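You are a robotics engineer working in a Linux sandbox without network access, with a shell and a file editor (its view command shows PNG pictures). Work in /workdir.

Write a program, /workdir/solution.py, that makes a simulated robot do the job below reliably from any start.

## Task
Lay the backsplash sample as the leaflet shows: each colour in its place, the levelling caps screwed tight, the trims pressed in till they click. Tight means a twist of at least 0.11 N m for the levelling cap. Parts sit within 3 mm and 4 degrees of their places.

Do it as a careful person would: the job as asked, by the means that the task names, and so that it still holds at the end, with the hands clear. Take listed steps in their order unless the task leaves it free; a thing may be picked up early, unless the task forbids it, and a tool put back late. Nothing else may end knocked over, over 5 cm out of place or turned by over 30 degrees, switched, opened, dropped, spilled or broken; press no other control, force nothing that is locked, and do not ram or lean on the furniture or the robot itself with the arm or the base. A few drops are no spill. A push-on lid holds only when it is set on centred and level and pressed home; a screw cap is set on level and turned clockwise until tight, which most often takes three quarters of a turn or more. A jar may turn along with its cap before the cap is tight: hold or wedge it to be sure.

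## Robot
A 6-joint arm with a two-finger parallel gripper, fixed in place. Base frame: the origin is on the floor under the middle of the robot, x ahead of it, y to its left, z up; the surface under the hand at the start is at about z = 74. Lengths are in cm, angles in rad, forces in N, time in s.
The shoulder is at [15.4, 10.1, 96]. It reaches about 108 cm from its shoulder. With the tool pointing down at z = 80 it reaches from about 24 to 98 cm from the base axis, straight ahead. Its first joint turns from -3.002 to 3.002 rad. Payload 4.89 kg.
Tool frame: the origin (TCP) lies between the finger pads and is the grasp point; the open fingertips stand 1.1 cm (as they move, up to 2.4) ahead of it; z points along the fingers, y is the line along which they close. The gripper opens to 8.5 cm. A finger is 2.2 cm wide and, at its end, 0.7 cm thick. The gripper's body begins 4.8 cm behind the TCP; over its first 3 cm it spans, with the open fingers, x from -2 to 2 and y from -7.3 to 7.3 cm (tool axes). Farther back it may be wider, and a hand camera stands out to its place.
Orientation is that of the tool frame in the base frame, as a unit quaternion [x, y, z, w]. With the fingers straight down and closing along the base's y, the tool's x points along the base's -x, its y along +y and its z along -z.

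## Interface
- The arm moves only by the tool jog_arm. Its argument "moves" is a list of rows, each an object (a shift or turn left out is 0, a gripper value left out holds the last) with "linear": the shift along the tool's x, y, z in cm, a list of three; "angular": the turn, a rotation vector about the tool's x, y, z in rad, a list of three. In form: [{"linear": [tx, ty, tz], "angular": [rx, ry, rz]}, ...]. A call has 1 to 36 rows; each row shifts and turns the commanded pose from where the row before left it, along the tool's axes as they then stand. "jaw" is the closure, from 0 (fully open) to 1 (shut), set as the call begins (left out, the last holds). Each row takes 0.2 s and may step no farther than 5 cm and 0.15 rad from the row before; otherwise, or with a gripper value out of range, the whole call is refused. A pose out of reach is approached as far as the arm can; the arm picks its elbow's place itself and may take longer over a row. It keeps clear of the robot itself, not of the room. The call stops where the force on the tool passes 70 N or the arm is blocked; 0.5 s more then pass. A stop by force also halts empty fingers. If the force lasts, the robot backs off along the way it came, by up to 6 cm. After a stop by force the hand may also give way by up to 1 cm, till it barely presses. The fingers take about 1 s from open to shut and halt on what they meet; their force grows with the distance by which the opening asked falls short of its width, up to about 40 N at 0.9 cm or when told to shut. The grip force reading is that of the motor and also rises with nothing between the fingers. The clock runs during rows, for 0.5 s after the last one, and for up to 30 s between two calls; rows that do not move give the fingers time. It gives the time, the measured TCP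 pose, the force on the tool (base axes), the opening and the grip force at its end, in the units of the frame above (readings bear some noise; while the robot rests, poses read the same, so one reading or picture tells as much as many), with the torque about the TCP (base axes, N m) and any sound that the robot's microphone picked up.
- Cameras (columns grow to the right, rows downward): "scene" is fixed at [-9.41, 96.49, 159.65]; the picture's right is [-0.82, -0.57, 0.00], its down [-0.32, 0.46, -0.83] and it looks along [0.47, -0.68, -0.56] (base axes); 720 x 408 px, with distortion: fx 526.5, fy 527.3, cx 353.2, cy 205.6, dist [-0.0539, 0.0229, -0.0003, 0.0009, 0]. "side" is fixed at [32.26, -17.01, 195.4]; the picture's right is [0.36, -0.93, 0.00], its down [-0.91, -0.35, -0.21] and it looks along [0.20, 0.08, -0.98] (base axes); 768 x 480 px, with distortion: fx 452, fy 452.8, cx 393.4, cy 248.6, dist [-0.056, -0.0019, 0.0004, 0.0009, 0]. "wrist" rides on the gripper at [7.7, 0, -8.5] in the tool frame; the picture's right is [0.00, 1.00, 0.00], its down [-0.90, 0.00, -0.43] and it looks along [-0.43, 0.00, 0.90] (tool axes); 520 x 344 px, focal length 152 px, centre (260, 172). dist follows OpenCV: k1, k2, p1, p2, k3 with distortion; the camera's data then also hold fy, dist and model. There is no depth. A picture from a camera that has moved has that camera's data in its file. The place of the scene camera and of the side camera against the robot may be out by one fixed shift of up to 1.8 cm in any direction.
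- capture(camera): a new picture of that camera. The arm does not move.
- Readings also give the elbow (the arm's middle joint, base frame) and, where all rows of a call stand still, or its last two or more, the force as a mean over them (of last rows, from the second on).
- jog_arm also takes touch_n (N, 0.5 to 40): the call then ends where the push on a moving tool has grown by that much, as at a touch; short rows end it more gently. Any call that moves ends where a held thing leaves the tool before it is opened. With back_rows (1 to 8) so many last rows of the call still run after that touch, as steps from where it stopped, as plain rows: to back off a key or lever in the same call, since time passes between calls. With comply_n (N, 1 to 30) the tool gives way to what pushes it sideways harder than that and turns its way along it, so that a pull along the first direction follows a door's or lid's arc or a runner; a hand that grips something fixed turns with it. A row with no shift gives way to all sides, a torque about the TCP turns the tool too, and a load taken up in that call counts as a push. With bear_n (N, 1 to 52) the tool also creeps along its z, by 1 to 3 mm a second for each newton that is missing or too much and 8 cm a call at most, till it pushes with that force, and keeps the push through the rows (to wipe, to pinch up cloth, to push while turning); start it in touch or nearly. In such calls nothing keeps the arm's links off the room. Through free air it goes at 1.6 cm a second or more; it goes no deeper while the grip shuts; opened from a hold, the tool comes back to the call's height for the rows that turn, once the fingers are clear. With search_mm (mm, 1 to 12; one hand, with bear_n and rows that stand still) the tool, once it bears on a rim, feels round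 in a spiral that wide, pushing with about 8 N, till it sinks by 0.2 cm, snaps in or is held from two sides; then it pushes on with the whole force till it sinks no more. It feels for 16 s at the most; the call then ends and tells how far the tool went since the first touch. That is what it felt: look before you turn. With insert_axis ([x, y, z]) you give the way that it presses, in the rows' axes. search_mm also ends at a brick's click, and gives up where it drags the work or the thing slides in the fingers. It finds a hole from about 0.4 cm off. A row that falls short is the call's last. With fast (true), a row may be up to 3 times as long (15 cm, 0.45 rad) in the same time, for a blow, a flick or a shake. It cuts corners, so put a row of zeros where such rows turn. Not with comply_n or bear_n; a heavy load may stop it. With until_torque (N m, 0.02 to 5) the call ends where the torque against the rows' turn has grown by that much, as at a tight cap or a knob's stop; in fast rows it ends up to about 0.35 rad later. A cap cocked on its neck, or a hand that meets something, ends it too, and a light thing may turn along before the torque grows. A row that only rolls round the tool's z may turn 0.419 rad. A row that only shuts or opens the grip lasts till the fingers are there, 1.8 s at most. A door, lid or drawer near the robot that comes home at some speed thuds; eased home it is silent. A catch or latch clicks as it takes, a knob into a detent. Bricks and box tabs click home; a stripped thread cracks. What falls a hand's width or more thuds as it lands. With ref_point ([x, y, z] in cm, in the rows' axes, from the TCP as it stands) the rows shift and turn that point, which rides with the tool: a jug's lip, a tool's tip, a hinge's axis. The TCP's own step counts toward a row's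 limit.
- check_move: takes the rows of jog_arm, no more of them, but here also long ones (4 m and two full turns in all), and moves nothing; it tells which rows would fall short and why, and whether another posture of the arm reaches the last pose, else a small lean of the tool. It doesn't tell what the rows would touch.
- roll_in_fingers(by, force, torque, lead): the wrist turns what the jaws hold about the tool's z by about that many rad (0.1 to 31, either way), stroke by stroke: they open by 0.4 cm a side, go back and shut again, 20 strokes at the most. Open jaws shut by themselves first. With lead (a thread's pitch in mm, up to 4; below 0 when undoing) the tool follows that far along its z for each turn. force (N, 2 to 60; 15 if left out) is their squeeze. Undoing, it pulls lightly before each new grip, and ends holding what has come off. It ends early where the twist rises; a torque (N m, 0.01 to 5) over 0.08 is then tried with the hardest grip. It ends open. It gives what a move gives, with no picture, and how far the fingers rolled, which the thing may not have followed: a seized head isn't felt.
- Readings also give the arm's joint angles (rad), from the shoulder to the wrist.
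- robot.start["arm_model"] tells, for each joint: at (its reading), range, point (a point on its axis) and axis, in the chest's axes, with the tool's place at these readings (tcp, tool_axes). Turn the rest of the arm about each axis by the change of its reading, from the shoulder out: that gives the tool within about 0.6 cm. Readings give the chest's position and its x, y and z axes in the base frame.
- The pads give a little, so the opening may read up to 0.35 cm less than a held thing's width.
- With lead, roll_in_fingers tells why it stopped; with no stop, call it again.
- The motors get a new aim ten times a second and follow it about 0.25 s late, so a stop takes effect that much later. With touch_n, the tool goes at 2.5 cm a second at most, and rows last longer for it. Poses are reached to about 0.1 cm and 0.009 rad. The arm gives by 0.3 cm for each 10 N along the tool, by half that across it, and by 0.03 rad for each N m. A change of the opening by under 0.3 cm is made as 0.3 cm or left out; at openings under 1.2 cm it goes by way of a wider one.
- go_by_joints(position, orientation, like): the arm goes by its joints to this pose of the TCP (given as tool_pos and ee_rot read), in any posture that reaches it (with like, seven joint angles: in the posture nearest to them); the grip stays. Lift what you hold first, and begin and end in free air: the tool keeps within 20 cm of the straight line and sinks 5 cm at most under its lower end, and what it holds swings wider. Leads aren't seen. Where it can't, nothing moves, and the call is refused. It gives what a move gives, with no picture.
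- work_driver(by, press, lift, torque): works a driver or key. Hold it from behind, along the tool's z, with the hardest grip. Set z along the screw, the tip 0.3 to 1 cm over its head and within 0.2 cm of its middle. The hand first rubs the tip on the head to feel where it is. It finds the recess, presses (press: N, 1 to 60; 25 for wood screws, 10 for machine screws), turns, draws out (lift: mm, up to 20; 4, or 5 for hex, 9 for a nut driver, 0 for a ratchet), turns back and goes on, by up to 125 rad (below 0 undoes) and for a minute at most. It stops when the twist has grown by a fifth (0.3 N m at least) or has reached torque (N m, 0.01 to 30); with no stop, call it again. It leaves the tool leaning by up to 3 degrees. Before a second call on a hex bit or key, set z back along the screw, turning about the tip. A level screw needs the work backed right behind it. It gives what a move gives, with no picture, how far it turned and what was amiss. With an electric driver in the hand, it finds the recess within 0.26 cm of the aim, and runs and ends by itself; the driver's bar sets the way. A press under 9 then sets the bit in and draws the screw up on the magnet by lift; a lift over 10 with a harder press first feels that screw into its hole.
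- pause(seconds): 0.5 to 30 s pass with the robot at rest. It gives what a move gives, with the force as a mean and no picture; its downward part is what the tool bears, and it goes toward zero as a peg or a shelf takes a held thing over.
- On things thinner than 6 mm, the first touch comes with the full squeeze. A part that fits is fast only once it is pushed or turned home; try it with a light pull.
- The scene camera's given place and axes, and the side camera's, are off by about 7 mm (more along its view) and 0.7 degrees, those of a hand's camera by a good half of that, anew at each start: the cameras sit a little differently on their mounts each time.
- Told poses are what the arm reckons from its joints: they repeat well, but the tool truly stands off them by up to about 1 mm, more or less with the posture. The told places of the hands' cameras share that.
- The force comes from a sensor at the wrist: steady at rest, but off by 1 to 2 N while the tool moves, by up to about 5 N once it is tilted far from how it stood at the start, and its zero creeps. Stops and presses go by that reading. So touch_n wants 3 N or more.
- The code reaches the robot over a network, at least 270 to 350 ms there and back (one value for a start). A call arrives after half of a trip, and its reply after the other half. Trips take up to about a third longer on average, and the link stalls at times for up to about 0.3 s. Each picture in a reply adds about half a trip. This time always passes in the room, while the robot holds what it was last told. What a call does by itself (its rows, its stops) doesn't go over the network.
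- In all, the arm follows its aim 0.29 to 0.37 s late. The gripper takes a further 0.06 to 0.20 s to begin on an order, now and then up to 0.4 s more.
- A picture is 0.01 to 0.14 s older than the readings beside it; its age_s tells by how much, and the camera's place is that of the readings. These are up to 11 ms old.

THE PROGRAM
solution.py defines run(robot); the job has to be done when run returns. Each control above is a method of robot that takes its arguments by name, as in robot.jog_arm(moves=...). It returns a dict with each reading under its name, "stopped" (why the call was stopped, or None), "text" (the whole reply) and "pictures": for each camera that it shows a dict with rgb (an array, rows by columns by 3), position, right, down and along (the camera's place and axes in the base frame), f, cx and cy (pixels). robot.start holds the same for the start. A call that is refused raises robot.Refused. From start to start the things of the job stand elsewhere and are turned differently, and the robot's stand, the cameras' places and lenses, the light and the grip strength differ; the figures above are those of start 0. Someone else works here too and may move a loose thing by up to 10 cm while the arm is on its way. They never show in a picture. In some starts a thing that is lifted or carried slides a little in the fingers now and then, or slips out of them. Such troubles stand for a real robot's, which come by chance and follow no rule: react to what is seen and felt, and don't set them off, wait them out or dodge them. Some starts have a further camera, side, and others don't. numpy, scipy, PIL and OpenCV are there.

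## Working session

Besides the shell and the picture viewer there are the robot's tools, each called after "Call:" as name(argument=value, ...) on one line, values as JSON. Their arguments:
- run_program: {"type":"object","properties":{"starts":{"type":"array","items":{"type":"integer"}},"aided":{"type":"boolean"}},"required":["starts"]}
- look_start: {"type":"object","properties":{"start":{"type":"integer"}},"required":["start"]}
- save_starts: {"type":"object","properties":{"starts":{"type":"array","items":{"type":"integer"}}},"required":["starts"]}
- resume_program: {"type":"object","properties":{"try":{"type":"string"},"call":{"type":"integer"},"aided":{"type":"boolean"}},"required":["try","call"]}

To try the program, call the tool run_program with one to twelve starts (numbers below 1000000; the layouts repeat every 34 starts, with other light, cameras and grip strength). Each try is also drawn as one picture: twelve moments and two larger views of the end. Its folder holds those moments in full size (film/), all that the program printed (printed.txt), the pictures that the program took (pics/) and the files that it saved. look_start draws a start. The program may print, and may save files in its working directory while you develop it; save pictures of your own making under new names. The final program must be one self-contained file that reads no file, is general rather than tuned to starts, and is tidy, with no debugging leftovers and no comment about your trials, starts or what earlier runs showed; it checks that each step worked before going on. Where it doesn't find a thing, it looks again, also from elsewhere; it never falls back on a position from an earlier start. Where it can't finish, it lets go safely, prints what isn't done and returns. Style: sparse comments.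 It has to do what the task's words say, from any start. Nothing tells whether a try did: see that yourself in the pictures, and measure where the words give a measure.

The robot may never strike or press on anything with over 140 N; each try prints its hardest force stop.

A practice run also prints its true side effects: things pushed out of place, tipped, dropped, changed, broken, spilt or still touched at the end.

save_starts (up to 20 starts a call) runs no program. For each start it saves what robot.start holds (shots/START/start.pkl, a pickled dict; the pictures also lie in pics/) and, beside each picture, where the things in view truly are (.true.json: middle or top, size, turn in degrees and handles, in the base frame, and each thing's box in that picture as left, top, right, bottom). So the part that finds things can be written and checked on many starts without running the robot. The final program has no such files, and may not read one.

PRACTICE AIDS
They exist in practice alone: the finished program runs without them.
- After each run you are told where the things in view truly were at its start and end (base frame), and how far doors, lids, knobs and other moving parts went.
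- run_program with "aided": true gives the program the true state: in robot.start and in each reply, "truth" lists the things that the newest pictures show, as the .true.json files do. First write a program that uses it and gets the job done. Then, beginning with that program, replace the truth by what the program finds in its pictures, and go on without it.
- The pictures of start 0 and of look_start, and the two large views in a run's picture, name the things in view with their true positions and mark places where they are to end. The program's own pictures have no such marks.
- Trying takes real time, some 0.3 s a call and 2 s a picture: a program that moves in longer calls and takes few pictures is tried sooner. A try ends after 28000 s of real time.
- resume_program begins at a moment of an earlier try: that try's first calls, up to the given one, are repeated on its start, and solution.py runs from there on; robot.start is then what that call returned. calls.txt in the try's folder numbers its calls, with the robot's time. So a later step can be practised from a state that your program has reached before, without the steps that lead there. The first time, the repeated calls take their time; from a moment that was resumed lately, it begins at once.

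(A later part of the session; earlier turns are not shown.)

View /workdir/sheet308.png

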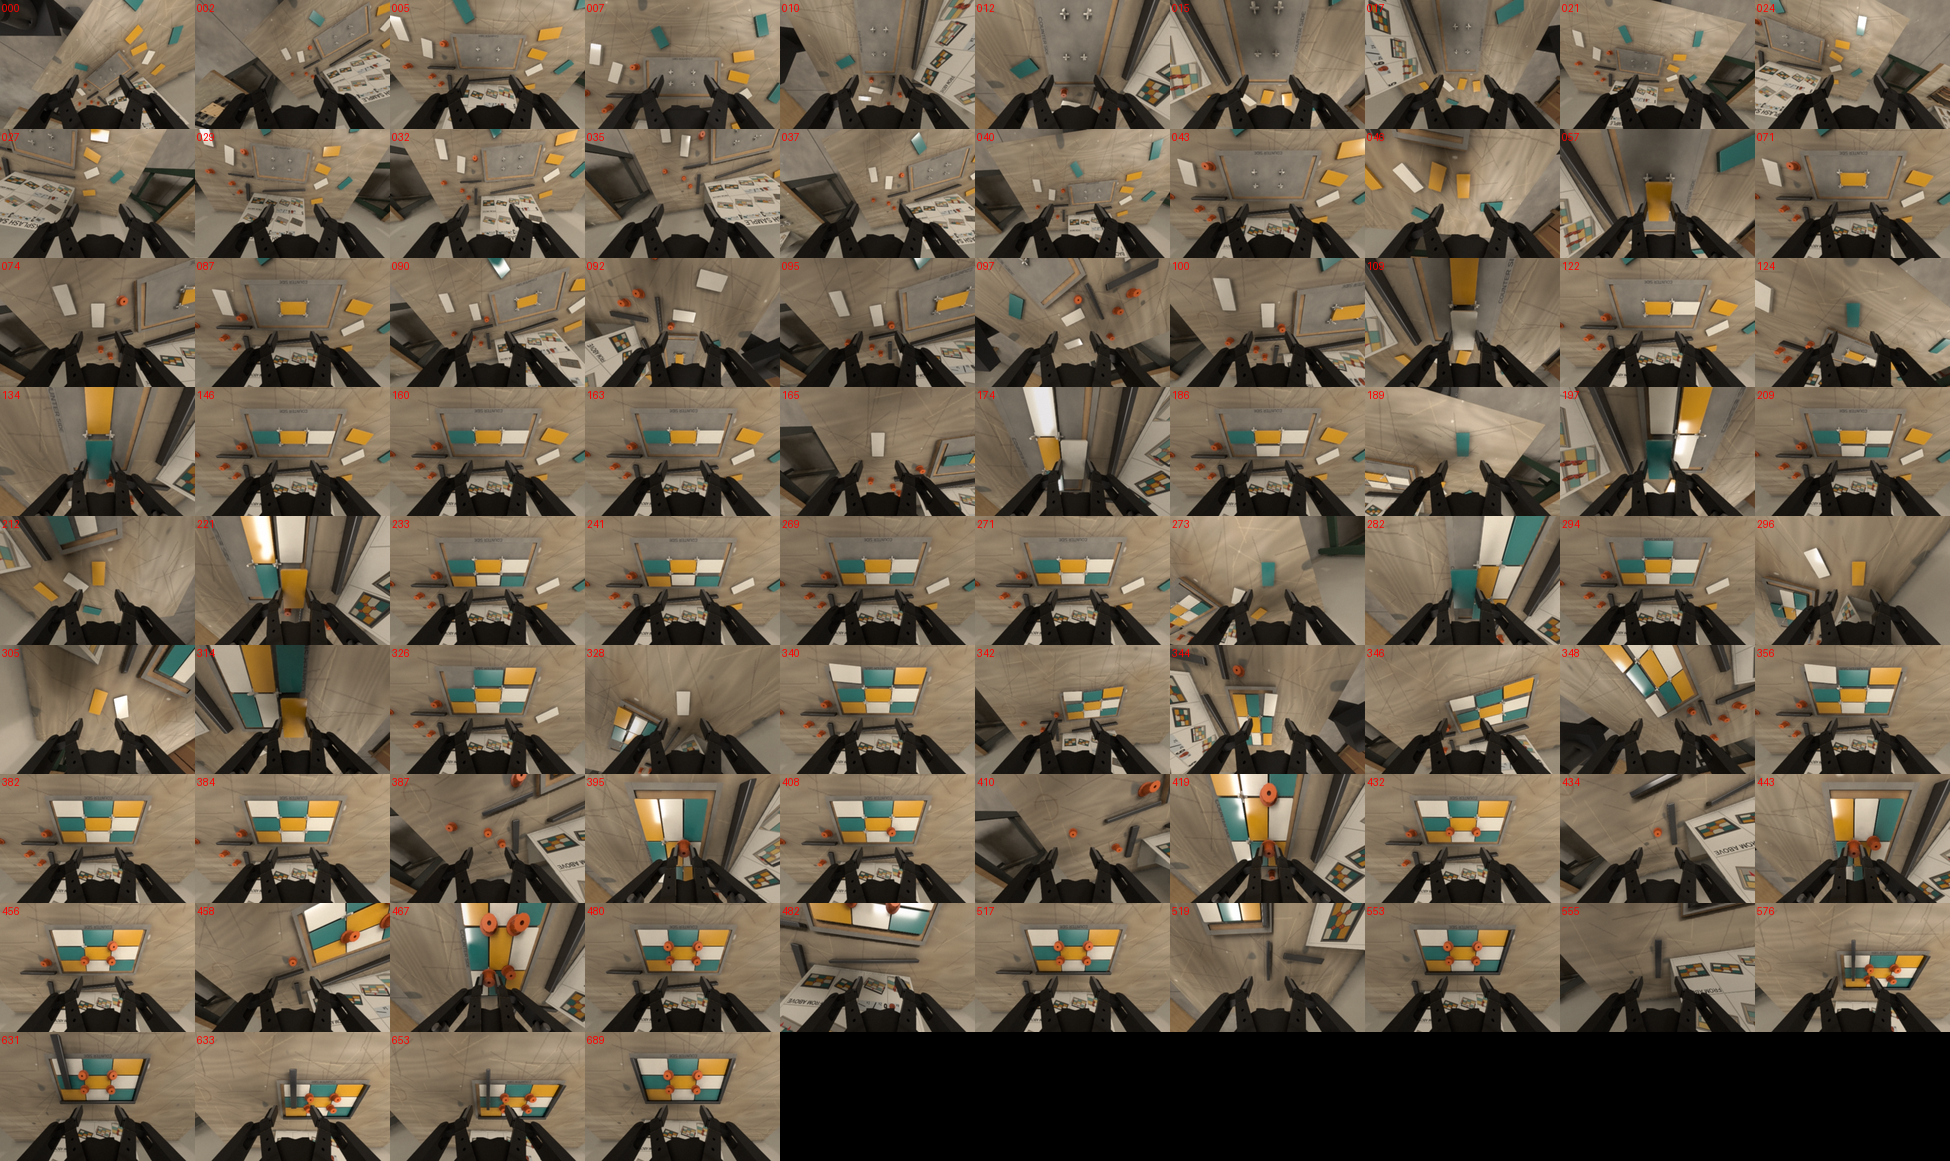

